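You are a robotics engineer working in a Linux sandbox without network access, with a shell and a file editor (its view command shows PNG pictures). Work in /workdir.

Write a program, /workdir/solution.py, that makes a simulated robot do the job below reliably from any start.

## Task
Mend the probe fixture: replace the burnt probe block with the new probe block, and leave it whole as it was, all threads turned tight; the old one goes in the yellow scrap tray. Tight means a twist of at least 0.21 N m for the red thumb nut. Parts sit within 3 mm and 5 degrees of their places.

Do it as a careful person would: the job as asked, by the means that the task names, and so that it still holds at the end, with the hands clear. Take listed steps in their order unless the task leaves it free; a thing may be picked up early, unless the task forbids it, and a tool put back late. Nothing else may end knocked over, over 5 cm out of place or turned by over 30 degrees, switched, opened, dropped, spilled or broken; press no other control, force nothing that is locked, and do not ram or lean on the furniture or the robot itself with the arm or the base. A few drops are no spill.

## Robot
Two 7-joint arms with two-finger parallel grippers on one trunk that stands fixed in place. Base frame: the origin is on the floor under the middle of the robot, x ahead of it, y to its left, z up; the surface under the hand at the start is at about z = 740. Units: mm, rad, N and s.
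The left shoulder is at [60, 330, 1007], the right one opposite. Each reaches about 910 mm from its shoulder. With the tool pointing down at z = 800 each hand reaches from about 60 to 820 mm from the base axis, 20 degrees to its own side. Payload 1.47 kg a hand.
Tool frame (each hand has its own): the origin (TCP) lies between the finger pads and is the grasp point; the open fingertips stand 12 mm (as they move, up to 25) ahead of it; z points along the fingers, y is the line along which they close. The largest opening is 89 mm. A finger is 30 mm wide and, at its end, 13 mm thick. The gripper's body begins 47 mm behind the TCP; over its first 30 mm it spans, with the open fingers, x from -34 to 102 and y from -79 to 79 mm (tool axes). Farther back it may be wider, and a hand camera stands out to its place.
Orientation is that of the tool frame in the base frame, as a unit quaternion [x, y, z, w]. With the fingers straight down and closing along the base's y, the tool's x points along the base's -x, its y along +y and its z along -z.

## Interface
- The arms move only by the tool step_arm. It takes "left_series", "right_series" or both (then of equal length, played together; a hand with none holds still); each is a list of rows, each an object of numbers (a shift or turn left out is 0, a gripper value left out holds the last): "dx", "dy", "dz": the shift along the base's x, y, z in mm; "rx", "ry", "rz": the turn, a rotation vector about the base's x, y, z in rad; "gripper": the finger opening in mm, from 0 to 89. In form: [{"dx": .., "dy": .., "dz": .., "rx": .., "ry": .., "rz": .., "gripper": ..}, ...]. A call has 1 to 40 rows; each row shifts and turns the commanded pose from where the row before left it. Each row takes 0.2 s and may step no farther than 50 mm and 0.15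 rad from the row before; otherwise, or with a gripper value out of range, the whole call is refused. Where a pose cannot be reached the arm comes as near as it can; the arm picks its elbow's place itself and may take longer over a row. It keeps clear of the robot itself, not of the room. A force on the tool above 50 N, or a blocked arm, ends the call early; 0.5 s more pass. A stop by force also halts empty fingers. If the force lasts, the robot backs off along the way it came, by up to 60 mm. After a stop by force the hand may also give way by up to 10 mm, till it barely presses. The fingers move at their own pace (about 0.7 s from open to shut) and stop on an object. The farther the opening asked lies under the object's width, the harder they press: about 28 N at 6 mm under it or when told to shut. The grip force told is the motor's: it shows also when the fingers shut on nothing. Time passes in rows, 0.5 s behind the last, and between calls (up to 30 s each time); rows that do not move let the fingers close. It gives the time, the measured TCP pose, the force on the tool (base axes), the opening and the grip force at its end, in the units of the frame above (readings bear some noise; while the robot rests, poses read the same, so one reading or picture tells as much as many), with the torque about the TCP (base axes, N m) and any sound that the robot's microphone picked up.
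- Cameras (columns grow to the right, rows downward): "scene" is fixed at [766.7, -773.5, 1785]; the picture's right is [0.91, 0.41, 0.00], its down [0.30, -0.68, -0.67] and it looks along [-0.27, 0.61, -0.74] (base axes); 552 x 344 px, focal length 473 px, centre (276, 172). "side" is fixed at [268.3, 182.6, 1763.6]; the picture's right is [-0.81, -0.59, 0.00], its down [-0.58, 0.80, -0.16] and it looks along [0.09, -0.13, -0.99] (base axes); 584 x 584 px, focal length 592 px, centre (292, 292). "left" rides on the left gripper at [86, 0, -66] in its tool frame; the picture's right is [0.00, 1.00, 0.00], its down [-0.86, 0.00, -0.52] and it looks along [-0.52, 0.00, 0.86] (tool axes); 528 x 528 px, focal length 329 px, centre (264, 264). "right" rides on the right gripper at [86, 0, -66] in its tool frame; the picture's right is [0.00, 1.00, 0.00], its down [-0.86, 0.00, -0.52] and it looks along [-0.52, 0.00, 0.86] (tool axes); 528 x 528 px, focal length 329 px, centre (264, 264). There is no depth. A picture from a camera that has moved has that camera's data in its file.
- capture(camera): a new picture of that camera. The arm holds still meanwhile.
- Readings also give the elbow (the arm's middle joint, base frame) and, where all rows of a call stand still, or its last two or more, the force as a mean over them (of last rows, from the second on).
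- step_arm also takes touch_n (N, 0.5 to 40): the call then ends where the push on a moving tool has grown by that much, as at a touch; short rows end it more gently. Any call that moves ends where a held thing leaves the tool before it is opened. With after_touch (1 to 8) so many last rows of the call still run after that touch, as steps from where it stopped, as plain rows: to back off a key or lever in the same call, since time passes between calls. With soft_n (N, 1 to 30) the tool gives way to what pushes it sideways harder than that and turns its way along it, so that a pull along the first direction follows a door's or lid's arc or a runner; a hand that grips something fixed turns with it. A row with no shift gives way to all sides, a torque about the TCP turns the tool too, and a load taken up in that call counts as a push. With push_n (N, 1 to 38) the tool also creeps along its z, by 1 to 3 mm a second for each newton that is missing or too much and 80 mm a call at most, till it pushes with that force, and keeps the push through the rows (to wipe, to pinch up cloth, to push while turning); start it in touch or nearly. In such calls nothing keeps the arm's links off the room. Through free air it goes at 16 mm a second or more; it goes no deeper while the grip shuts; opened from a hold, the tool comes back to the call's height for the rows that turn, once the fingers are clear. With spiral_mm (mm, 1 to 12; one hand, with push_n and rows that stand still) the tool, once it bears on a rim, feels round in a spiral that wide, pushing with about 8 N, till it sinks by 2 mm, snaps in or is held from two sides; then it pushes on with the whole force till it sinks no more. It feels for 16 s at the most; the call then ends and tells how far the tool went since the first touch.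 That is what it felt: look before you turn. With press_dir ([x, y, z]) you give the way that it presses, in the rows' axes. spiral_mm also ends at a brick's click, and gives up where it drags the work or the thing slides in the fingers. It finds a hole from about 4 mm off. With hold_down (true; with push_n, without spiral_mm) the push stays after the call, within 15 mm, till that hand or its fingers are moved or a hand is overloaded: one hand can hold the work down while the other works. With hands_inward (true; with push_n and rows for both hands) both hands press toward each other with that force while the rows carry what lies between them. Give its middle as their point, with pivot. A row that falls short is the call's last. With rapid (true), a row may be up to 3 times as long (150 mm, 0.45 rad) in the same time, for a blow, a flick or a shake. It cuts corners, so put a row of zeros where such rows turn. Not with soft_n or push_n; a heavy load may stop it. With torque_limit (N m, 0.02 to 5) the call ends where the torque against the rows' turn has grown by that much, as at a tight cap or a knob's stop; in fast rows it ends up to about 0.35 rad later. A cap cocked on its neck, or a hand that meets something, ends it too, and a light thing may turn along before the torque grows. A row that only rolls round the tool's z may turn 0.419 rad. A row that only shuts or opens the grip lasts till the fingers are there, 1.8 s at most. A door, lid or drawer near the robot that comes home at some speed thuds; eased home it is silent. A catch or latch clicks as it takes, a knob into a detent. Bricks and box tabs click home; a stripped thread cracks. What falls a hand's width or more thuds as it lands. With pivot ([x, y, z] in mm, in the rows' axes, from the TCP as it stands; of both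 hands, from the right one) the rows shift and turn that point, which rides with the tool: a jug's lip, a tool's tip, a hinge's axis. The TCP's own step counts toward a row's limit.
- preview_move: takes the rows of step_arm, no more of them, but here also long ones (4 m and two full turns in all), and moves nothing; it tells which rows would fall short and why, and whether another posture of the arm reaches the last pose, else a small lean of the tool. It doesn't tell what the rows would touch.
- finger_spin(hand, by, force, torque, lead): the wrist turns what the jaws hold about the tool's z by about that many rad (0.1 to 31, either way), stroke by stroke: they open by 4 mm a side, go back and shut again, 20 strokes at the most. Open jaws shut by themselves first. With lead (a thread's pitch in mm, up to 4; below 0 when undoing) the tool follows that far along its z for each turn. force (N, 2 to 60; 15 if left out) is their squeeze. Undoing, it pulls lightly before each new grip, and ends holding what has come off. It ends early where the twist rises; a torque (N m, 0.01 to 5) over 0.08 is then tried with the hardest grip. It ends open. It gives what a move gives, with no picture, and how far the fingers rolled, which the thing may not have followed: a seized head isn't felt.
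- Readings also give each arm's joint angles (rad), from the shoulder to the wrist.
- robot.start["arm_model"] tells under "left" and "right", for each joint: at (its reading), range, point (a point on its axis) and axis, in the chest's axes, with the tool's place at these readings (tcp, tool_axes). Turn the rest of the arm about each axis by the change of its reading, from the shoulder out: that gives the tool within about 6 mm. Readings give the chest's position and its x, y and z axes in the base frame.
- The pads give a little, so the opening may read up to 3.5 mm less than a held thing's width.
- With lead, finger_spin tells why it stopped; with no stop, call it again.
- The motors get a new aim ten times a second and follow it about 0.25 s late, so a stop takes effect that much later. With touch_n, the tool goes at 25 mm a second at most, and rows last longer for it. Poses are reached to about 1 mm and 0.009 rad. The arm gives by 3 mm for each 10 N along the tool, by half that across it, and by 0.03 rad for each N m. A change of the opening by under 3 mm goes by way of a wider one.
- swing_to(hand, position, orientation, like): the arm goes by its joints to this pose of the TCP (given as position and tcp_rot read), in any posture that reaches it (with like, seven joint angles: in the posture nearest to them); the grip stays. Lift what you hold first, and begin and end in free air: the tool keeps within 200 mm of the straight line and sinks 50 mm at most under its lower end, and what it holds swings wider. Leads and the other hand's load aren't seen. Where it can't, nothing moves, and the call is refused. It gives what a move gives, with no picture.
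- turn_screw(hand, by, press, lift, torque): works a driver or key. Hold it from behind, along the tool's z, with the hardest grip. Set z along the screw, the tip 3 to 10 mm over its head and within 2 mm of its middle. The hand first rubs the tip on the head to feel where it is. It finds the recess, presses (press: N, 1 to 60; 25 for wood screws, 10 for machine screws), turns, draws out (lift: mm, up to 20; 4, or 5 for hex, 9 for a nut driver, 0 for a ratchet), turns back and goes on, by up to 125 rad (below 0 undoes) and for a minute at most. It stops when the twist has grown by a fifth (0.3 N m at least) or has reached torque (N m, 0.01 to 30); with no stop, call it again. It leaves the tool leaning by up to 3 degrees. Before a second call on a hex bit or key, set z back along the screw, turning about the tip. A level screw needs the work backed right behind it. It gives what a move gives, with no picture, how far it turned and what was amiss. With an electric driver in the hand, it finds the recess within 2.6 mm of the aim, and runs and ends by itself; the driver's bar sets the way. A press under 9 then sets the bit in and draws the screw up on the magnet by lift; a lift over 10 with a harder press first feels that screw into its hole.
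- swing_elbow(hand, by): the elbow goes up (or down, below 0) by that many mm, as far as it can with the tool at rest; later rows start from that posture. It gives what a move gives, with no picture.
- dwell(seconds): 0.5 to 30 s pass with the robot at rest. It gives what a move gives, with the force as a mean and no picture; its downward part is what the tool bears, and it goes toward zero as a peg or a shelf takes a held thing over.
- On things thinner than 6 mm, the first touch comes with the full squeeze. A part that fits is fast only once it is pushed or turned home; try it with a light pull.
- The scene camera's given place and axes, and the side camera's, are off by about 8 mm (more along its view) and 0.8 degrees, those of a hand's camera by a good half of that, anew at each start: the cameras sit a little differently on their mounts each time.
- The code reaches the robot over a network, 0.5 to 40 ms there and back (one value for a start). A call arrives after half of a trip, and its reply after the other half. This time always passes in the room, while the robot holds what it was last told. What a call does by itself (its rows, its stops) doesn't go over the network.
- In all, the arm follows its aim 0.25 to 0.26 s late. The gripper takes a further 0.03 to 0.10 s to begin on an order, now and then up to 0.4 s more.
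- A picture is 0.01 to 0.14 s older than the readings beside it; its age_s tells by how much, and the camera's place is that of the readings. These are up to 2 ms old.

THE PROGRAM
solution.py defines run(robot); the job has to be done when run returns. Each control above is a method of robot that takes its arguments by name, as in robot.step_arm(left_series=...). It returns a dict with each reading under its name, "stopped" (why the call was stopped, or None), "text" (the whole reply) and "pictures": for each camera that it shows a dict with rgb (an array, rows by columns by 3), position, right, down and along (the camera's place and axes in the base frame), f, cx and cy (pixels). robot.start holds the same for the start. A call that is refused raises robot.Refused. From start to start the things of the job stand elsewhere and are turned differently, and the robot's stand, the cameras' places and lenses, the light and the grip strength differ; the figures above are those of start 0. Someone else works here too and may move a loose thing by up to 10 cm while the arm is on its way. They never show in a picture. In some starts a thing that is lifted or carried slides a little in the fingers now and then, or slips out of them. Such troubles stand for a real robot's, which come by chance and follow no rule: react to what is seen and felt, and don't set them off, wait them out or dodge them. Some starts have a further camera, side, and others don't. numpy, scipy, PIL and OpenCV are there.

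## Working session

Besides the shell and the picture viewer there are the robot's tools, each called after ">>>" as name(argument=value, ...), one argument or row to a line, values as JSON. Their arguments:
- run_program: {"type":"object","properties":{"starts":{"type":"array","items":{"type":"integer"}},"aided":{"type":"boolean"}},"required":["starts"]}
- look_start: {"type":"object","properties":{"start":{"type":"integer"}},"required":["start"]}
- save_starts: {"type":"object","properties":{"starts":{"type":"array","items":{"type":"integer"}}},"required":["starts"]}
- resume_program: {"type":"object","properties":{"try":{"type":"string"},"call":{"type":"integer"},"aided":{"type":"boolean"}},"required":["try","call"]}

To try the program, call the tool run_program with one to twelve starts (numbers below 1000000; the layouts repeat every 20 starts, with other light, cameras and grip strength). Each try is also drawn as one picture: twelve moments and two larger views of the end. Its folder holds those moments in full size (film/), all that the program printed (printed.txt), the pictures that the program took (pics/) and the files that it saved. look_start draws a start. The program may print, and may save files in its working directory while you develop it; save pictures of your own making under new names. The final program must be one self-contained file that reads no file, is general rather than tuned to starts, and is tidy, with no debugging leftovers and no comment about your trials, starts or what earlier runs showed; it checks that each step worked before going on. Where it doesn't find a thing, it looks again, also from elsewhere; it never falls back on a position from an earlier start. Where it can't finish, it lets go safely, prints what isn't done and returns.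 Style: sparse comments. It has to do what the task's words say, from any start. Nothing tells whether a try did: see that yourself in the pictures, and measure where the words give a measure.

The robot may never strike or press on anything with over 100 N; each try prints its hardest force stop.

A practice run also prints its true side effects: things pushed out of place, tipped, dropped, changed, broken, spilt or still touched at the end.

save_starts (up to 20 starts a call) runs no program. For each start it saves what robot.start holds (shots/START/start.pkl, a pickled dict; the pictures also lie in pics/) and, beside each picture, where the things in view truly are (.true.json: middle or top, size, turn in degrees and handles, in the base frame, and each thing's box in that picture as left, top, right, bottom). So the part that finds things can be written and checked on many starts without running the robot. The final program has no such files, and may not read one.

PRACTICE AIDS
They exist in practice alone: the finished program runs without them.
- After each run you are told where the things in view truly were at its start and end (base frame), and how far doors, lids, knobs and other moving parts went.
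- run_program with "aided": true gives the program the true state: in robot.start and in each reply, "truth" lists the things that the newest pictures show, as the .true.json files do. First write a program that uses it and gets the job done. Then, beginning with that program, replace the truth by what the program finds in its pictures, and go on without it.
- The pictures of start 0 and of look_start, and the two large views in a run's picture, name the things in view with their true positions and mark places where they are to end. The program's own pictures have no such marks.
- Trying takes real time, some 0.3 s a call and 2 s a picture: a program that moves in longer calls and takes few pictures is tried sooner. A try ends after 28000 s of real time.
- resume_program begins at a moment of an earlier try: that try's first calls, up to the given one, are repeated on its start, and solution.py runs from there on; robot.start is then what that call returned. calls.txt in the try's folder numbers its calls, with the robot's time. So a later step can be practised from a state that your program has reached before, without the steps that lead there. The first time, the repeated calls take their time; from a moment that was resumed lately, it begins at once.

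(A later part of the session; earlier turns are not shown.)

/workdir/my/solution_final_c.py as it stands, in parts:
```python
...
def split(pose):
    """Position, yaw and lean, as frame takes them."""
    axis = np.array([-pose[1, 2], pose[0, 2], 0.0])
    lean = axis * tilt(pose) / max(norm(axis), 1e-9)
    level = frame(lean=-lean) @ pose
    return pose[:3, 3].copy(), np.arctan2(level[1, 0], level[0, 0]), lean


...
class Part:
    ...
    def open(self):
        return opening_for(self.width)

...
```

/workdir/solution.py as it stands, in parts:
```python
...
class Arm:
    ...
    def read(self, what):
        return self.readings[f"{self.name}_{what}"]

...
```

```bash
cd /workdir; sed -n 560,1090p solution.py
```

```text
    # Finding things

    def travel(self, arm, pose, opening=None):
        """Move the hand over everything on the bench."""
        up, over = (raised(end, max(0.0, self.table + 145 - end[2, 3])) for end in (arm.aim, pose))
        arm.move(up, *([] if opening is None else [opening]))
        arm.swing(over)
        if over[2, 3] > pose[2, 3]:
            arm.move(pose)

    def park(self, arm):
        middle = -100 if self.fixture is None else self.fixture[1, 3]
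        place = (330, min(middle - 400, -460)) if arm is self.right else (490, middle + 350)
        self.travel(arm, arm.upright((*place, self.table + 300), -1.8))

    def look_around(self, arm, place):
        other = (self.left if arm is self.right else self.right).pose[1, 3]
        y = min(place[1], other - 310) if arm is self.right else np.clip(place[1], other + 310, other + 780)
        offset = np.array([place[0], y]) - arm.shoulder
        position = np.r_[arm.shoulder + offset * np.clip(norm(offset), 420, 590) / norm(offset), self.table + 305]
        wrists = np.array([-2.1, 0.0, 2.1]) * (1 if arm.wrist_for(arm.aim) < 0 else -1)
        views = []
        for wrist in wrists:
            self.travel(arm, arm.upright(position, wrist), None if arm.load or views else 89)
            views.append(arm.look())
            if arm.load:
                views[-1].hide(arm.load.solids, arm.pose @ arm.load.held)
        if arm is self.left and not arm.load:
            self.overviews = self.overviews[:4] + views
        return views

    def find_fixture(self):
        arm = self.left
        self.park(self.right)
        views = [arm.first_view, self.right.first_view]
        for place in ((450, 0), (520, 200), (420, -150), None):
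            guesses = search(ASSEMBLY, views, grid((500, 0, self.table + FIXTURE_HEIGHT), 400, 8), 2)
            fits = [fit(ASSEMBLY, guess, views, [10, 10, 15, 0.001, 0.001, 0.1], 15) for guess in guesses]
            pose, support = best(fits)
            if support > 0.33 and self.calibrate(pose):
                return
            if place:
                views = self.look_around(arm, place)
        raise Trouble("the fixture was not seen")

    def survey(self, arm, pose):
        views = []
        for wrist, (x, y) in ((-2.2, (0, 55)), (-0.9, (-40, -50)), (0.6, (10, -55)), (2.1, (-40, 50))):
            self.travel(arm, arm.upright(pose[:3, 3] + [0, 0, 150], wrist) @ frame((x, -arm.side * y, 0)))
            views.append(arm.look())
        return views

    def calibrate(self, pose):
        """Measure the fixture and the left camera's mount together, from all sides and by a touch."""
        arm = self.left
        self.table = pose[2, 3] - FIXTURE_HEIGHT
        views = self.survey(arm, pose)
        arm.camera.mount = np.zeros(6)
        for reach in (15, 6):
            pose, support = fit(ASSEMBLY, pose, views, [10, 10, 10, 1e-4, 1e-4, 0.1], reach, MOUNT)
        pose = toward_red(pose, RED_MARK, views)
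        if pose is None or support < 0.6:
            return False
        head = apply(pose @ NUT_SEATS[0], (0, 0, NUT.height + fingertips(0)))
        above = arm.upright(head + [0, 0, 22], STROKE)
        self.travel(arm, above, 0)
        if not arm.move(raised(above, -44), step=2, touch_n=3):
            return False
        shift = arm.pose[2, 3] - head[2]
        arm.move(raised(arm.aim, 15), 89)
        pose = raised(pose, shift)
        self.table = pose[2, 3] - FIXTURE_HEIGHT
        for turn in (PI, 0):
            arm.move(pose @ frame((0, 0, 90), turn))
            views.append(arm.look())
        for reach in (8, 3):
            pose, support = fit(ASSEMBLY, pose, [*views, arm.first_view], [5, 5, 0.01, 1e-4, 1e-4, 0.05], reach, MOUNT)
        self.fixture = self.old.pose = pose
        self.plate.pose = pose @ PLATE_SEAT
        for nut, seat in zip(self.nuts, NUT_SEATS):
            nut.pose = pose @ seat
        return support > 0.6

    def oriented(self, part, pose, views):
        """Of the poses with the same outline, the one that agrees with the red end or the last known turn."""
        if part.shape is BLOCK:
            red = toward_red(pose, RED_STRIPE, views)
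            return pose if red is None and part is self.old else red
        if part.shape.round:
            position, _, lean = split(pose)
            return frame(position, split(self.fixture)[1], lean)
        if part is self.plate:
            # A plate that has rolled off the block onto its edge has its top turned away from the block.
            away = pose[:2, 3] - self.fixture[:2, 3]
            if pose[2, 2] * norm(away) + 0.3 * pose[:2, 2] @ away < 0:
                pose = pose @ frame((0, 0, PLATE.height), lean=(PI, 0, 0))
        if part.pose is not None and pose[:2, 0] @ part.pose[:2, 0] < 0:
            return pose @ frame(yaw=PI)
        return pose

    def find(self, arm, part, place=None):
        place = part.pose[:3, 3] if place is None else place
        for shift in ((0, 0), (-90, 110), (90, 110), (-90, -110), (90, -110), (0, 260)):
            centre = np.r_[place[:2] + shift, 0]
            if self.recognise(part, self.look_around(arm, centre), centre, 300):
                return
        raise Trouble(f"the {part.name} was not found")

    def recognise(self, part, views, centre, radius):
        spots = grid(centre, radius, 5 if part.shape.round else 7)
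        spots[:, 2] = self.table if part is self.tray else self.ground(spots, part)
        others = [other.pose[:3, 3] for other in self.parts
                  if other is not part and other.shape is part.shape and other.pose is not None]
        guesses = search(part.model, views, spots, 5) + [self.fixture] * (part.shape is BLOCK)
        if part is self.plate:
            guesses += [guess @ EDGE_SEAT for guess in search(ON_EDGE, views, spots, 2)]
        results = []
        for guess in guesses:
            if guess is self.fixture:
                pose, support = fit(IN_POCKET, guess, views, UNMOVED, 1.5)
            else:
                pose, support = fit(part.model, guess, views, np.add(LEVEL, [4, 4, 2, 0, 0, 0.1]), 12)
            if support < 0.8 and part is not self.tray:
                pose, support = best([(pose, support), fit(part.model, guess, views, ANYHOW, 14)])
            under = self.ground(apply(pose, part.shape.base), part, 5).max()
            if under == self.table and tilt(pose) < 1:
                pose, support = fit(part.model, frame((*pose[:2, 3], self.table), split(pose)[1]), views, LEVEL, 6)
            stands = self.table - 6 < apply(pose, part.shape.vertices)[:, 2].min() < under + 6
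            top = apply(pose, part.shape.ring(-4, part.shape.height))
            coloured = sum(view.votes(part.shape.colour, top).sum() for view in views) > 0
            apart = all(norm(pose[:3, 3] - other) > 20 for other in others)
            if support > 0.62 and stands and coloured and apart:
                results.append((self.oriented(part, pose, views), support))
        results = [(pose, support) for pose, support in results if pose is not None]
        if results:
            part.pose = best(results)[0]
        return bool(results)

    def match(self, part, pose, view, spread, reach):
        models = [part.model]
        if part.shape is BLOCK:
            models = [IN_POCKET if part.off(self.fixture)[0] < 4 else part.model, IN_SHADE]
        return best(fit(model, pose, [view], spread, reach) for model in models)

    def track(self, part, view, spread=LEVEL):
        """Update the pose of a part that lies near where it is thought to be."""
        pose, support = self.match(part, part.pose, view, UNMOVED, 1.5)
        if support < 0.75:
            moved, better = self.match(part, part.pose, view, spread, 8)
            pose = moved if better > support + 0.1 else pose
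        pose, support = self.match(part, pose, view, spread, 1.5)
        if support > 0.45:
            part.pose = pose
        return support > 0.45

    # Handling things

    def best_grasp(self, arm, part, goal):
        """The hand's pose in the part's frame, and the width gripped, that leave most room here and at the goal."""
        turns, shifts = [0, PI], [0, 12, -12, 24, -24]
        if part.shape.round:
            turns, shifts = np.arange(12) * PI / 6, [0, 5, -5, 10, -10]
        holds = [(frame((0, 0, part.grasp_height)), part.breadth)]
        if part is self.plate:
            holds += [(frame((0, side * (part.breadth - RIM) / 2, 27)), RIM) for side in (-1, 1)]
            holds += [(frame((0, side * 40, 5), lean=(-side * PI / 2, 0, 0)), PLATE.height) for side in (-1, 1)]
        options = []
        for turn, shift, (hold, width), lift in product(turns, shifts, holds, (0, 3)):
            pinch = width < part.breadth
            grasp = hold @ frame(yaw=turn) @ frame((shift, 0, lift))
            cost = self.hand_cost(arm, part.pose @ grasp, part, width) + lift + abs(shift) * (2 if pinch else 1 / 6)
            if not part.shape.round:
                cost += self.hand_cost(arm, raised(goal @ grasp, 150 * pinch), part, width)
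            options.append((cost + 10 * pinch + 100 * (tilt(part.pose @ grasp) > 1), grasp, width))
        cost, grasp, width = min(options, key=lambda option: option[0])
        if cost > 50:
            raise Trouble(f"the {part.name} lies where it cannot be gripped")
        return grasp, width

    def draw_near(self, arm, part):
        """With the hand leaning out, hook a part that lies too far off and slide it closer."""
        offset = part.pose[:2, 3] - arm.shoulder
        out = offset / norm(offset)
        beyond = ((apply(part.pose, part.shape.vertices)[:, :2] - arm.shoulder) @ out).max() + 22
        position = np.r_[arm.shoulder + beyond * out, part.pose[2, 3] + 33]
        hook = frame(position, arm.yaw_for(position, 0), (0.6 * out[1], -0.6 * out[0], 0))
        self.travel(arm, raised(hook, 50), 10)
        if not arm.move(hook, step=4, touch_n=5):
            arm.move(frame((*out * (REACH - 50 - norm(offset)), 0)) @ hook, step=4, touch_n=8)
        arm.move(frame((*out * 6, 10)) @ arm.aim, step=4)

    def take(self, arm, part, goal):
        if norm(part.pose[:2, 3] - arm.shoulder) > REACH:
            self.draw_near(arm, part)
            raise Trouble(f"the {part.name} was out of reach")
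        grasp, part.width = self.best_grasp(arm, part, goal)
        hand = part.pose @ grasp
        self.travel(arm, hand @ frame((0, 0, 55)), part.open)
        if not self.track(part, arm.look()) or norm((part.pose @ grasp - hand)[:3, 3]) > 15:
            raise Trouble(f"the {part.name} was not where it had been")
        hand = part.pose @ grasp
        arm.settle(hand @ frame((0, 0, part.solids[-1].height + 30 - part.grasp_height)))
        if arm.move(hand, step=4, touch_n=6):
            arm.move(arm.aim @ frame((0, 0, 1.5)))
        seen = self.track(part, arm.look())
        if not seen or (np.abs(inv(arm.aim) @ part.pose @ grasp)[:3, 3] > (6, 4, 3.5)).any():
            arm.move(arm.aim @ frame((0, 0, 40)), step=15)
            raise Trouble(f"the fingers did not get round the {part.name}")
        self.close_on(arm, part)
        self.note_hold(arm, part, grasp)
        if part.shape.round and abs(part.held[0, 3]) > 3:
            # Gripped off centre because something is close: draw it out from under that before lifting.
            arm.move(arm.aim @ frame((-part.held[0, 3], 0, 0)), step=3)

    def close_on(self, arm, part):
        arm.move(part.shut, rest=1)
        if abs(arm.read("opening") - part.width + 1) > 3.5:
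            raise Trouble(f"the fingers did not close on the {part.name}")

    def note_hold(self, arm, part, grasp):
        shift, _, lean = split(inv(arm.pose) @ part.pose @ grasp)
        part.held, arm.load = frame(shift * [1, 0, 1], 0, lean * [0, 1, 0]) @ inv(grasp), part
        part.pose = arm.pose @ part.held

    def still_holds(self, arm):
        """Keep the load's pose up to date; a load that is gone is dropped from the books."""
        part = arm.load
        if part:
            part.pose = arm.pose @ part.held
            if arm.read("opening") < part.width - 5.5:
                arm.load = None
        return arm.load is not None

    def check_hold(self, arm, part):
        if not self.still_holds(arm):
            raise Trouble(f"the {part.name} slipped")

    def measure_hold(self, arm, part):
        view = arm.look()
        pose, support = self.match(part, arm.pose @ part.held, view, UNMOVED, 1.5)
        for change in ([0, 0, 0, 0, 0, 0], [0, 0, -4, 0, 0.2, 0], [0, 0, -4, 0, -0.2, 0]):
            if support < 0.75:
                slid, better = self.match(part, nudged(arm.pose @ part.held, change), view, SLID, 8)
                if better > support + 0.1:
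                    pose, support = slid, better
        if support > 0.4:
            part.held = inv(arm.pose) @ pose
        view.hide(part.solids, arm.pose @ part.held)
        return view

    def route(self, arm, part, goal):
        """Poses that lead a part on or off the fixture lengthwise, on the side away from the loose nuts."""
        leaves, arrives = (SLAB.covers(self.fixture, pose[:3, 3]) for pose in (part.pose, goal))
        if part.shape.round or leaves == arrives:
            return []
        inner, outer = (inv(self.fixture) @ pose for pose in ((part.pose, goal) if leaves else (goal, part.pose)))
        end = np.sign(apply(inv(self.fixture), (*arm.shoulder, 0))[0])
        points = [(inner[0, 3], 52), (175 * end, 52)] + [(175 * end, outer[1, 3])] * int(outer[0, 3] * end < 175)
        if part is self.plate:
            points = [(35 * end, 12), (55 * end, 0)] * int(norm(inner[:2, 3]) < 10 and part.width == part.breadth)
        poses = [self.fixture @ frame((x, y, 0), PI * np.round(split(inner)[1] / PI)) for x, y in points]
        return poses if leaves else poses[::-1]

    def carry(self, arm, part, goal, height):
        """Lift the load and take it to this height over its goal, just clear of what lies between."""
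        path = [arm.state]
        for pose in self.route(arm, part, goal) + [goal]:
            start, end = path[-1], arm.unwound(raised(self.hand_for(arm, part, pose), height))
            way = end - start
            stride = 40 if norm(way[:2]) < 40 else 11
            count = int(max(norm(way[:2]) / stride, abs(way[3]) / 0.12, norm(way[4:]) / 0.1)) + 1
            path += [start + way * i / count for i in range(1, count + 1)]
        path, index = np.array(path), np.arange(len(path))
        for state in path:
            points = apply(arm.wound(state), np.vstack([apply(part.held, part.shape.base), hand_points(part.width)]))
            state[2] += (np.maximum(self.ground(points, part, 8), self.table + 30) + 9 - points[:, 2]).max()
        path[[0, -1], 2] = np.maximum(path[[0, -1], 2], (arm.state[2], end[2]))
        path[:, 2] = (path[:, 2] - 10 * np.abs(index - index[:, None])).max(1)
        if arm.move(arm.wound(path[0]), step=5, touch_n=15):
            raise Trouble(f"the {part.name} is stuck")
        for first in range(1, len(path), 12):
            self.check_hold(arm, part)
            if first > 1 and abs(arm.read("joint angles")[2]) > 0.7:
                arm.move(raised(arm.aim, 25))
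                arm.swing(arm.aim)
            arm.move(*map(arm.wound, path[first:first + 12]), step=45)
        self.check_hold(arm, part)

    def hand_for(self, arm, part, goal):
        if not part.shape.round:
            return goal @ inv(part.held)
        hands = [goal @ frame(yaw=turn) @ inv(part.held) for turn in np.arange(12) * PI / 6]
        return min(hands, key=lambda hand: self.hand_cost(arm, hand, part)
                   + 0.5 * abs(arm.wrist_for(hand) - arm.wrist_for(arm.aim)))

    def put(self, arm, part, goal, entry):
        """Lower the load to its goal and let go. entry: how far it must slide into or onto something."""
        self.carry(arm, part, goal, entry + 9)
        view = self.measure_hold(arm, part)
        if part is self.old:
            self.check_tray(arm, view)
        hand = self.hand_for(arm, part, goal)
        if arm.aim[2, 3] > hand[2, 3] + entry + 20 and arm.move(raised(hand, entry + 8), step=4, touch_n=6):
            raise Trouble(f"something is in the way of the {part.name}")
        if entry:
            arm.settle(raised(hand, entry + 4), step=8)
        else:
            arm.move(raised(hand, 4), step=8)
        arm.move(raised(arm.aim, -entry - 9), step=1.5, touch_n=4)

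        def gap():
            self.check_hold(arm, part)
            return part.pose[2, 3] - goal[2, 3]

        if entry and gap() > 3:
            arm.move(rest=16, push_n=7, soft_n=1.5)
        if entry and gap() > 3:
            arm.move(rest=2, push_n=8, spiral_mm=3.5)
        if gap() > (3 if entry else 9):
            raise Trouble(f"the {part.name} did not go down into its place")
        self.let_go(arm, part.open)
        part.pose = goal

    def let_go(self, arm, opening):
        arm.load = None
        arm.move(opening)
        arm.move(arm.aim @ frame((0, 0, 22)), step=8)
        arm.move(raised(arm.aim, 30))

    def bring(self, arm, part, goal, entry=0):
        if not arm.load:
            self.take(arm, part, goal)
        if entry and part.width < part.breadth:
            self.lay_aside(arm, part)
            raise Trouble(f"the {part.name} needed a better grip")
        self.put(arm, part, goal, entry)
        seen = self.track(part, arm.look(), [3, 3, 1.5, 0.02, 0.02, 0.05])
        distance, angle = part.off(goal)
        if not seen or distance > (3 if entry else 8) or angle > (0.07 if entry else 0.2):
            raise Trouble(f"the {part.name} is not in its place")
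        part.pose = frame((*part.pose[:2, 3], goal[2, 3]), split(part.pose)[1])

    def lay_aside(self, arm, part):
        if not arm.load:
            self.take(arm, part, self.free_spot(arm, part))
        spot = self.free_spot(arm, part)
        try:
            (self.bring if part.width > PLATE.height else self.tip_over)(arm, part, spot)
        except Trouble:
            if self.still_holds(arm):
                self.obstacles.append((PINS, spot))
            raise

    def tip_over(self, arm, part, spot):
        """Stand a plate that is held on edge at a slant, so that it sinks flat as the fingers draw back."""
        side = np.sign(inv(part.held)[1, 3])
        lower_edge = frame((0, -side * part.breadth / 2, 0))
        self.put(arm, part, spot @ lower_edge @ frame(lean=(side * 1.1, 0, 0)) @ inv(lower_edge), 0)
        self.find(arm, part)

    def free_spot(self, arm, part):
        """Bare table near the fixture, well away from the edge and from other things."""
        spots = grid(apply(self.fixture, (280, 0, -FIXTURE_HEIGHT)), 140, 20)
        reach = norm(spots[:, :2] - arm.shoulder, axis=1)
        spots = spots[(reach > 360) & (reach < 620)]
        options = []
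        for turn in (0, PI / 2, -PI / 2, PI):
            pose = frame(yaw=split(self.fixture)[1] + turn)
            cost = norm(spots - self.fixture[:3, 3], axis=1) + 30 * abs(turn)
            for margin, weight in ((-10, 5000), (25, 5000), (45, 2000), (70, 500), (100, 250)):
                points = spots[:, None] + apply(pose, part.shape.ring(margin, 0, 48))
                cost += weight * (~self.seen_free(points) | (self.ground(points, part, 5) > self.table)).mean(1)
            pose = frame(spots[cost.argmin()]) @ pose
            strain = self.hand_cost(arm, raised(pose @ inv(part.held), 150), part) if arm.load else 0
            options.append((cost.min() + 50 * strain, pose))
        return min(options, key=lambda option: option[0])[1]

    # The nuts

    def seat_of(self, nut):
        return self.fixture @ NUT_SEATS[self.nuts.index(nut)]

    def on_stud(self, arm, nut):
        return not arm.load and nut.off(self.seat_of(nut))[0] < THREAD + 3

    def nut_hand(self, arm, nut, height, wrist):
        return arm.upright(apply(self.seat_of(nut), (0, 0, nut.grasp_height + height)), wrist)

    def reach_round(self, arm, nut, wrist):
        """Lower the open fingers round a nut on its stud; gives its height over the plate."""
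        height = np.clip(nut.pose[2, 3] - self.seat_of(nut)[2, 3], 0, THREAD)
        self.travel(arm, self.nut_hand(arm, nut, height + 22, wrist), nut.open)
        arm.settle(self.nut_hand(arm, nut, height + 19, wrist))
        if arm.move(self.nut_hand(arm, nut, height, wrist), step=4, touch_n=6):
            raise Trouble("the fingers did not get round a nut")
        return height

    def regrip(self, arm, nut, height, wrist):
        arm.move(nut.open, *(self.nut_hand(arm, nut, height, turn) for turn in (arm.wrist_for(arm.aim), wrist)))

    def pulls_free(self, arm):
        height = arm.pose[2, 3]
        arm.move(raised(arm.aim, 3.5), rest=2)
        return arm.read("ft_force")[2] > -3 and arm.pose[2, 3] > height + 1.5

    def hold_nut(self, arm, nut):
        nut.pose = raised(arm.pose, -nut.grasp_height)
        self.note_hold(arm, nut, frame((0, 0, nut.grasp_height)))
        self.measure_hold(arm, nut)

    def take_nut_off(self, arm, nut):
        if self.on_stud(arm, nut):
            self.unscrew(arm, nut)
        self.bring(arm, nut, self.seat_of(nut) @ frame((0, -52, -32)))

    def unscrew(self, arm, nut):
        height = self.reach_round(arm, nut, -STROKE)
        for _ in range(20):
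            self.close_on(arm, nut)
            arm.move(self.nut_hand(arm, nut, height, STROKE))
            if self.pulls_free(arm):
                return self.hold_nut(arm, nut)
            height = min(height + RISE, THREAD)
            self.regrip(arm, nut, height, -STROKE)
        raise Trouble("a nut would not come off")

    def put_nut_on(self, arm, nut):
        seat = self.seat_of(nut)
        if not self.on_stud(arm, nut):
            self.bring(arm, nut, raised(seat, THREAD), 6)
        self.screw_down(arm, nut)
        self.tighten(arm, nut)
        arm.move(raised(arm.aim, 25), step=8)
        self.travel(arm, self.nut_hand(arm, nut, 40, -0.8), 60)
        nut.pose = seat
        if not self.track(nut, arm.look(), [0.3, 0.3, 4, 0.004, 0.004, 0.01]) or nut.off(seat)[0] > 1.6:
            raise Trouble("a nut is not down on the plate")

    def screw_down(self, arm, nut):
        height = self.reach_round(arm, nut, STROKE)
        for _ in range(4):
            self.close_on(arm, nut)
            arm.move(self.nut_hand(arm, nut, height, -STROKE), push_n=5)
            if not self.pulls_free(arm):
                break
            arm.move(raised(arm.aim, -3.5))
            self.regrip(arm, nut, height, STROKE)
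        else:
            self.close_on(arm, nut)
            self.hold_nut(arm, nut)
            raise Trouble("a nut would not take the thread")
        arm.move(raised(arm.aim, -3.5))
        for _ in range(14):
            height = max(height - RISE, 0.0)
            self.regrip(arm, nut, height, STROKE)
            self.close_on(arm, nut)
            if arm.move(self.nut_hand(arm, nut, height, -STROKE), torque_limit=0.12):
                return

    def tighten(self, arm, nut):
        """Turn until the twist has twice reached what was asked, asking less where the fingers slip."""
        reached = 0
        for torque in TIGHT:
            self.regrip(arm, nut, 0.8, 1.0)
            reply = arm.call("finger_spin", hand=arm.name, by=2.0, force=25, lead=PITCH, torque=torque)
            arm.sync()
            reached += "rose to the torque" in reply["text"]
            if reached == 2:
                return arm.move(nut.open)
        raise Trouble("a nut would not turn tight")

    # The burnt block

    def scrap_old_block(self):
        arm = self.right
        self.park(self.left)
        views = self.survey(arm, self.fixture) + [arm.first_view]
        for reach in (15, 5):
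            _, support = fit(ASSEMBLY[:1], self.fixture, views, [1, 1, 0.3, 1e-4, 1e-4, 0.002], reach, MOUNT)
        if support < 0.4:
            arm.camera.mount = np.zeros(6)
        beside = apply(self.fixture, (-260, 0, 0))
        if not self.recognise(self.tray, views, beside, 200):
            self.find(arm, self.tray, beside)
        self.persist(arm, self.old, self.put_in_tray)
        self.park(arm)

    def check_tray(self, arm, view):
        known = self.tray.pose
        if not self.track(self.tray, view):
            self.find(arm, self.tray)
        if self.tray.off(known)[0] > 10:
            raise Trouble("the tray has moved")

    def put_in_tray(self, arm, part):
        corners = apply(inv(self.tray.pose) @ part.pose, part.shape.vertices)
        if not arm.load and (np.abs(corners[:, :2]) < TRAY.half).all() and tilt(part.pose) < 0.15:
            return
        pose = frame((*self.tray.pose[:2, 3], self.table + 4), split(self.tray.pose)[1])
        self.bring(arm, part, pose if pose[:2, 0] @ part.pose[:2, 0] > 0 else pose @ frame(yaw=PI))

    def withdraw(self, arm):
        """Set down whatever the fingers still hold and take the hand out of the way."""
        if arm.read("gripper_force") > 5 and arm.read("opening") > PLATE.height - 4:
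            arm.move(raised(arm.aim, self.table + 20 - arm.aim[2, 3]), step=2, touch_n=4)
            self.let_go(arm, min(arm.read("opening") + 14, 89))
        self.park(arm)


def run(robot):
    job = Job(robot)
    steps = job.steps()
    for done, (name, step) in enumerate(steps):
        try:
            step()
        except (Trouble, robot.Refused) as trouble:
            print(f"Could not {name}: {trouble}.")
            print("Not done: " + "; ".join(name for name, _ in steps[done:]) + ".")
            break
    else:
        print("The new block is fitted, both nuts are tight and the burnt block is in the scrap tray.")
    for arm in (job.right, job.left):
        try:
            job.withdraw(arm)
        except (Trouble, robot.Refused) as trouble:
            print(f"The {arm.name} hand could not withdraw: {trouble}.")
```

```bash
cd /workdir; python3 - <<'E'
import re,glob,os
for s in range(216,228):
    d=f'runs/043_start{s}'
    c=[l.split() for l in open(d+'/calls.txt')]
    code={'swing_to':'W','dwell':'d','capture':'C','step_arm':'.','finger_spin':'F'}
    print(s,''.join(code.get(x[3],'?') for x in c), c[-1][1])
    print()
E
```

```text
216 WWdCWdCWdCWdC.W....dC.dC.WdCWdCWdC.W.........................................dC...dC......dC.W.........................................dC..dC......dC.WdC.....dC.....dC......dC.WWdCWdCWdCWdC.W.dC.....dC.....dC......dC.W.W.dC...dC.....dC.....dC.W.dC.....dC.....dC........dC.W.dC.....dC...dC.........dC.W...................................F.F...WdC.W.dC.....dC...dC.........dC.W.................................F.F.F...WdCWW 721.7

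217 WWdCWdCWdCWdC.W....dC.dC.WdCWdCWdC.W.........................................dC...dC......dC.W.........................................dC..dC......dC.WdC.....dC.....dC......dC.WWdCWdCWdCWdC.W.dC.....dC.....dC......dC.W.W.dC.....dC....W..W..dC........dC.W.dC.....dC.....dC........dC.W.dC.....dC...dC......dC.W...................................F.F...WdC.W.dC...dC...dC........dC.W..................................F.F...WdCWW 715.3

218 WWdCWdCWdCWdC.W...dC.dC.WdCWdCWdC.W.........................................dC...dC......dC.W.........................................dC..dC......dC.WdC....dC..d...WdCWdCWdC.WdC....dC.....dC......dC.WWdCWdCWdCWdC.W.dC.....dC.....dC......dC.W.W.dC.....dC......dC.......dC.W.dC.....dC.....dC........dC.W.dC....dC...dC.........dC.W...................................F.F.F...WdC.W.dC.....dC...dC......dC.W................................F.F...WdCWW 747.0

219 WWdCWdCWdCWdC.W...dC.dC.WdCWdCWdC.W........................................dC...dC......dC.W.........................................dC..dC......dC.WdC.....dC....dC......dC.WWdCWdCWdCWdC.W.dC.....dC...d...WdCWdCWdC.W.dC..dC.....dC......dC.W.W.dC....dC......dC.........dC.W.dC.....dC....dC........dC.W.dC.....dC...dC.....dC.W...................................F.F.F...WdC.W.dC.....dC...dC.........dC.W.................................F.F.F.F...WdCWW 812.1

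220 WWdCWdCWdCWdC.W...dC.dC.WdCWdCWdC.W.........................................dC...dC......dC.W.........................................dC..dC......dC.WdC.....dC.....dC......dC.WWdCWdCWdCWdC.W.dC.....dC...d...WdCWdCWdC.W.dC..dC....dC......dC.W.W.dC.....dC......dC........dC.W.dC....dC.....dC........dC.W.dC....dC...dC........dC.W................................F.F.F.F.F.F...WdC.W.dC.....dC...dC........dC.W..................................F.F.F...WdCWW 813.3

221 WWdCWdCWdCWdC.W....dC.dC.WdCWdCWdC.W.........................................dC...dC......dC.W.........................................dC...dC......dC.WdC.....dC.....dC......dC.WWdCWdCWdCWdC.W.dC.....dC.....dC......dC.W.W.dC..dC.....dC......dC.W.dC.....dC.....dC........dC.W.dC.....dC...dC........dC.W...................................F.F...WdC.W.dC.....dC...dC.........dC.W...................................F.F...WdCWW 724.1

222 WWdCWdCWdCWdC.WdCWdCWdCWdCWdCWdCWdC.W...dC.dC.WdCWdCWdC.W.......................................dC...dC......dC.W.........................................dC...dC......dC.WdC.....dC.....dC......dC.WWdCWdCWdCWdC.W.dC.....dC...d...WdCWdCWdC.W.dC.....dC.....dC......dC.W.W.dC.....dC......dC........dC.W.dC....dC.....dC........dC.W.dC.....dC...dC.......dC.W...................................F.F...WdC.W.dC.....dC...dC.........dC.W...................................F.F.F...WdCWW 796.5

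223 WWdCWdCWdCWdC.W...dC.dC.WdCWdCWdC.W.........................................dC...dC......dC.W.........................................dC..dC......dC.WdC.....dC.....dC......dC.WWdCWdCWdCWdC.W.dC....dC.....dC......dC.W.W.dC.....dC......dC.......dC.W.dC.....dC.....dC........dC.W.dC.....dC...dC........dC.W...................................F.F.F.F.F...WdC.W.dC.....dC...dC.......dC.W...................................F.F...WdCWW 751.7

224 WWdCWdCWdCWdC.W...dC.dC.WdCWdCWdC.W.........................................dC...dC......dC.W.........................................dC...dC......dC.WdC.....dC.....dC......dC.WWdCWdCWdCWdC.W.dC.....dC.....dC......dC.W.W.dC...dC......dC........dC.W.dC.....dC.....dC........dC.W.dC..dC...dC........dC.W................................F.F...WdC.W.dC.....dC...dC.......dC.W................................F.F...WdCWW 728.5

225 WWdCWdCWdCWdC.W....dC.dC.WdCWdCWdC.W.........................................dC..dC......dC.W.......................................dC..dC......dC.WdC.....dC....dC......dC.WWdCWdCWdCWdC.W.dC.....dC.....dC......dC.W.W.dC.....dC......dC.........dC.W.dC.....dC....dC........dC.W.dC...dC...dC.......dC.W...................................F.F...WdC.W.dC.....dC...dC.......dC.W................................F.F...WdCWW 718.2

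226 WWdCWdCWdCWdC.W...dC.dC.WdCWdCWdC.W.............................................dC...dC......dC.W.............................................dC..dC......dC.WdC.....dC....dC......dC.WWdCWdCWdCWdC.W.dC.....dC.....dC......dC.W.W.dC.....dC.......dC..........dC.W.dC.....dC....dC........dC.W.dC.....dC...dC.........dC.W...................................F.F...WdC.W.dC....dC...dC........dC.W...................................F.F...WdCWW 754.1

227 WWdCWdCWdCWdC.W...dC.dC.WdCWdCWdC.W.........................................dC..dC......dC.W......................................dC..dC......dC.WdC.....dC.....dC......dC.WWdCWdCWdCWdC.W.dC.....dC.....dC......dC.W.W.dC.....dC...d...WdCWdCWdC.W.dC.....dC.....dC.......dC.W.dC.....dC.....dC........dC.W.dC...dC...dC........dC.W................................F.F.F...WdC.W.dC.....dC...dC.........dC.W...................................F.F...WdCWW 778.1
```

```bash
cd /workdir; python3 - <<'E'
import glob,os
from PIL import Image, ImageDraw
rows=[]
for s,first in ((218,None),(219,None),(220,None),(222,None),(227,None)):
    d=f'runs/043_start{s}'
    c=[l.split() for l in open(d+'/calls.txt')]
    code={'swing_to':'W','dwell':'d','capture':'C','step_arm':'.','finger_spin':'F'}
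    t=''.join(code.get(x[3],'?') for x in c)
    k=t.index('.d.')+1
    caps=[i for i,ch in enumerate(t) if ch=='C']
    n=sum(1 for i in caps if i<k)
    pics=sorted(p for p in glob.glob(d+'/pics/*.png') if not os.path.basename(p).startswith('000'))
    assert len(pics)==len(caps),(len(pics),len(caps))
    print(s,'recover at call',k+1,c[k-3:k+2])
    rows.append((s,[pics[n-1],pics[n],pics[n+1],pics[n+3],pics[n+4]]))
W=300
im=Image.new('RGB',(5*W,len(rows)*W))
for r,(s,ps) in enumerate(rows):
    for i,p in enumerate(ps):
        a=Image.open(p).convert('RGB').resize((W,W))
        ImageDraw.Draw(a).text((4,4),f'{s} {os.path.basename(p)}',fill=(0,0,255))
        im.paste(a,(i*W,r*W))
im.save('my/retries043.png')
d='runs/043_start222'
pics=sorted(p for p in glob.glob(d+'/pics/*.png'))
im=Image.new('RGB',(5*W,3*W))
for i,p in enumerate(pics[:15]):
    a=Image.open(p).convert('RGB').resize((W,W))
    ImageDraw.Draw(a).text((4,4),os.path.basename(p),fill=(0,0,255))
    im.paste(a,(i%5*W,i//5*W))
im.save('my/first222.png')
E
```

```text
218 recover at call 161 [['158', '270.9', 's', 'capture'], ['159', '272.8', 's', 'step_arm'], ['160', '275.4', 's', 'step_arm'], ['161', '276.4', 's', 'dwell'], ['162', '277.5', 's', 'step_arm']]
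219 recover at call 202 [['199', '329.9', 's', 'step_arm'], ['200', '331.4', 's', 'step_arm'], ['201', '332.5', 's', 'step_arm'], ['202', '333.6', 's', 'dwell'], ['203', '334.5', 's', 'step_arm']]
220 recover at call 204 [['201', '339.1', 's', 'step_arm'], ['202', '340.6', 's', 'step_arm'], ['203', '344.4', 's', 'step_arm'], ['204', '345.4', 's', 'dwell'], ['205', '346.4', 's', 'step_arm']]
222 recover at call 225 [['222', '354.6', 's', 'step_arm'], ['223', '356.0', 's', 'step_arm'], ['224', '358.1', 's', 'step_arm'], ['225', '359.1', 's', 'dwell'], ['226', '360.2', 's', 'step_arm']]
227 recover at call 229 [['226', '365.2', 's', 'step_arm'], ['227', '367.8', 's', 'step_arm'], ['228', '370.8', 's', 'step_arm'], ['229', '371.8', 's', 'dwell'], ['230', '372.9', 's', 'step_arm']]
```

View /workdir/my/retries043.png

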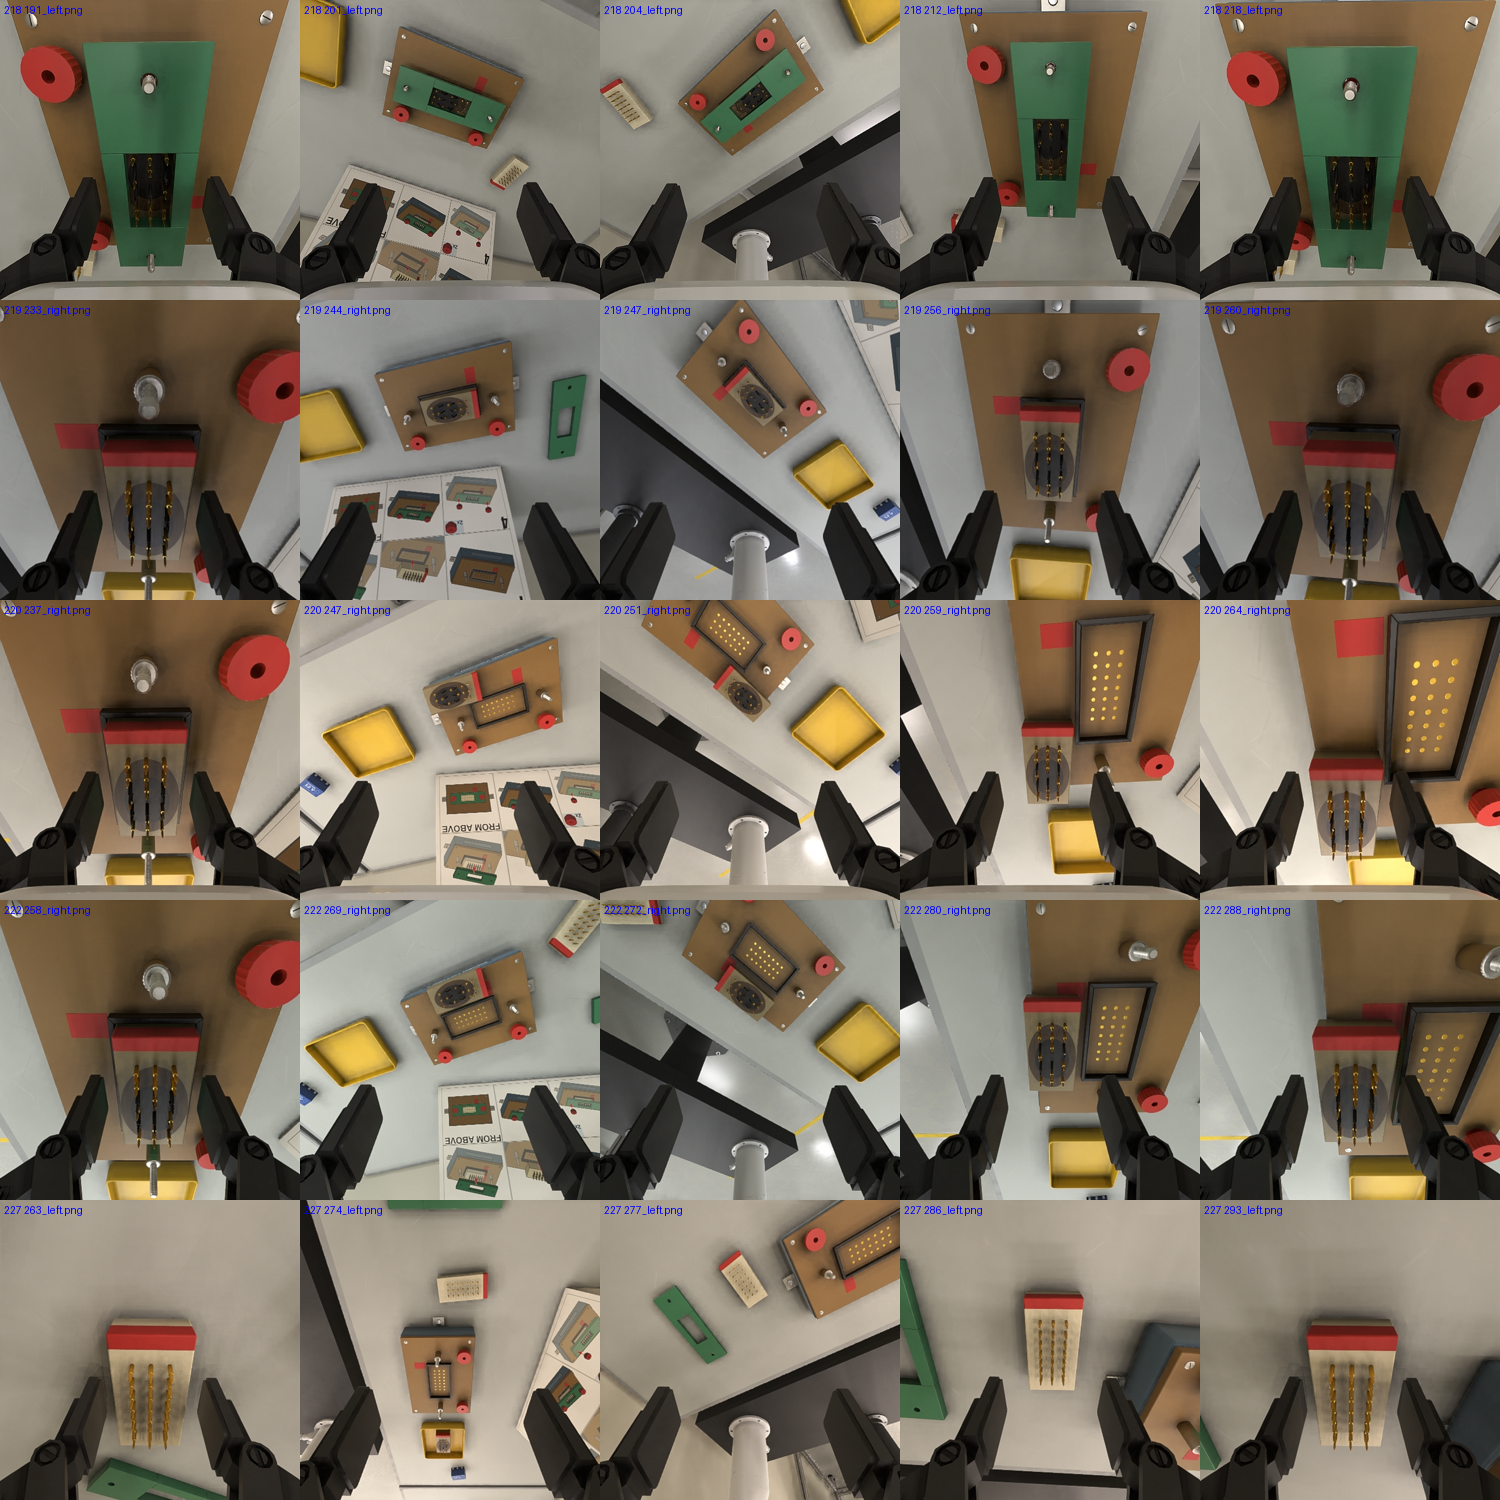

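View /workdir/my/first222.png

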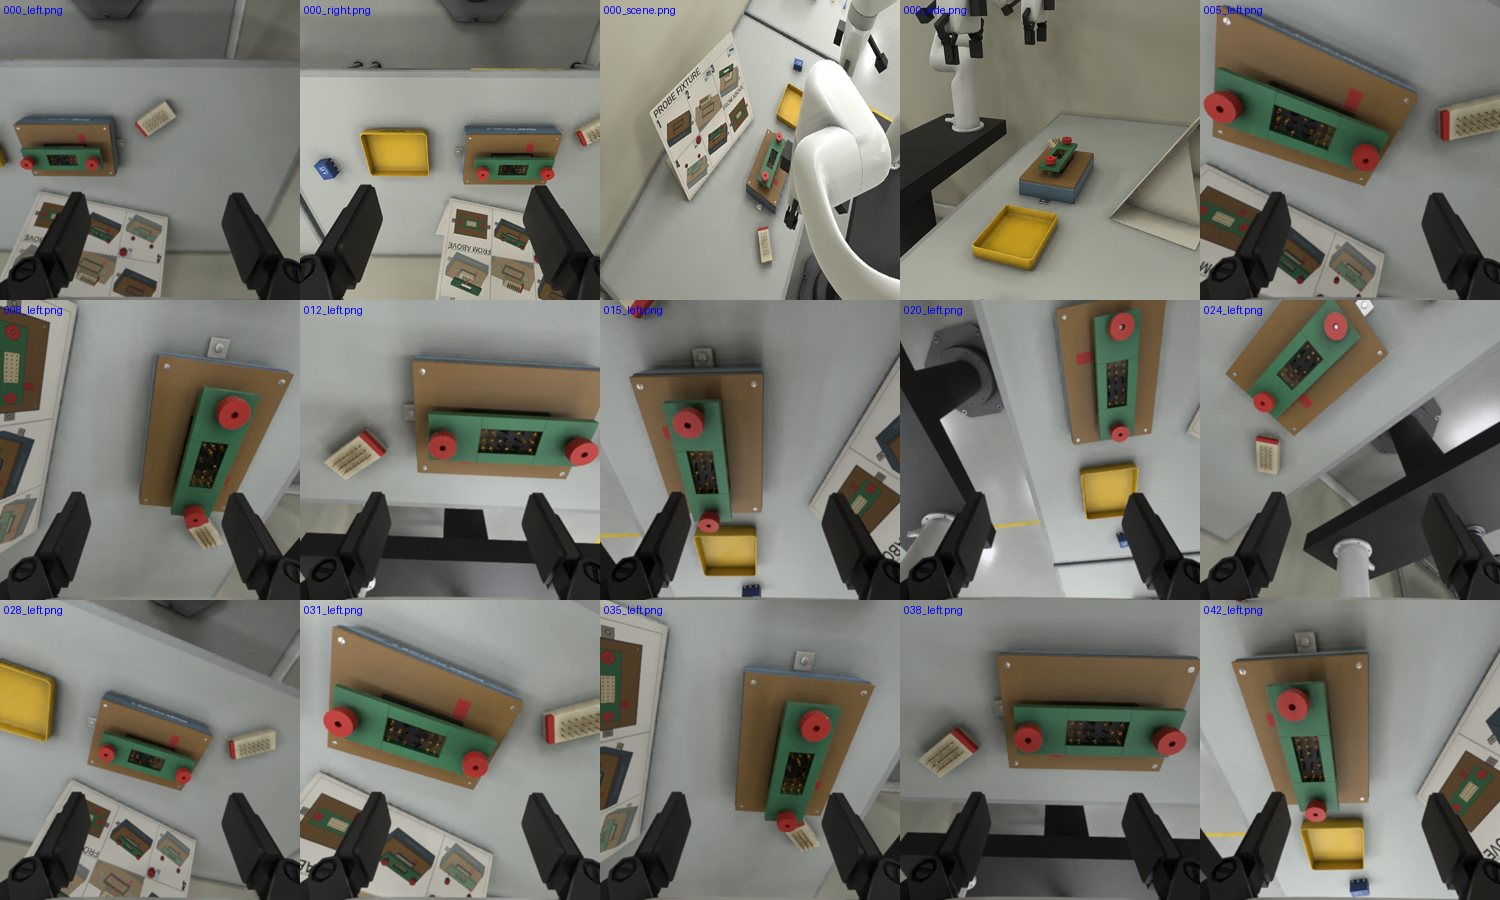

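```bash
cd /workdir; md5sum solution.py runs/043_start*/solution.py | awk '{print $1}' | sort | uniq -c; grep -nE "open\(|np\.load|pickle|truth|imwrite|\.save\(" solution.py; python3 -c "import ast;ast.parse(open('solution.py').read());print('ok')"
```

```text
     13 350aaeb47eb4fca5b1aa217c75360c39
438:    def open(self):
ok
```

View /workdir/runs/043_start227/film.png

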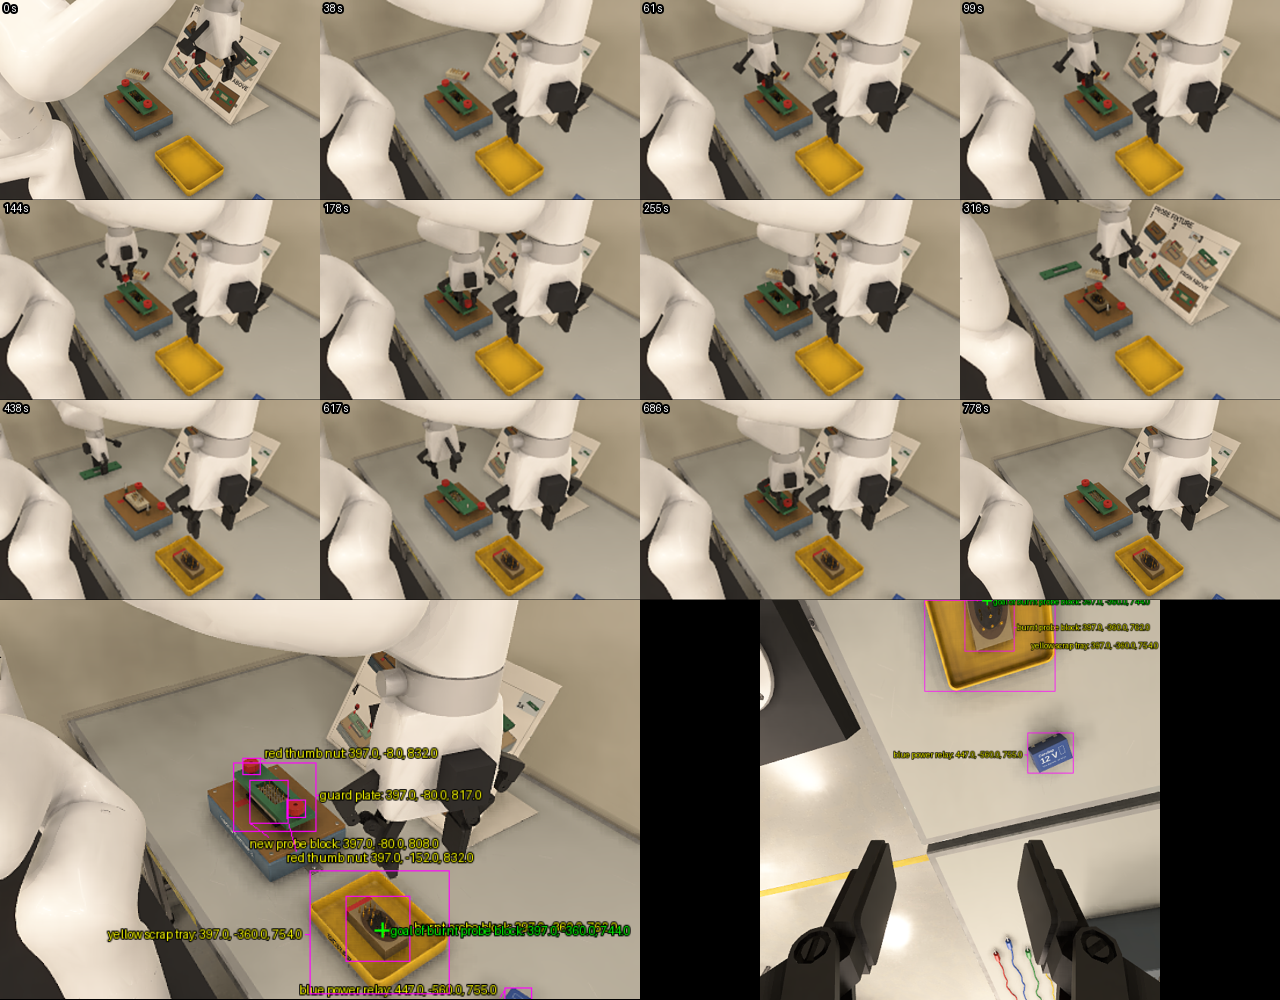

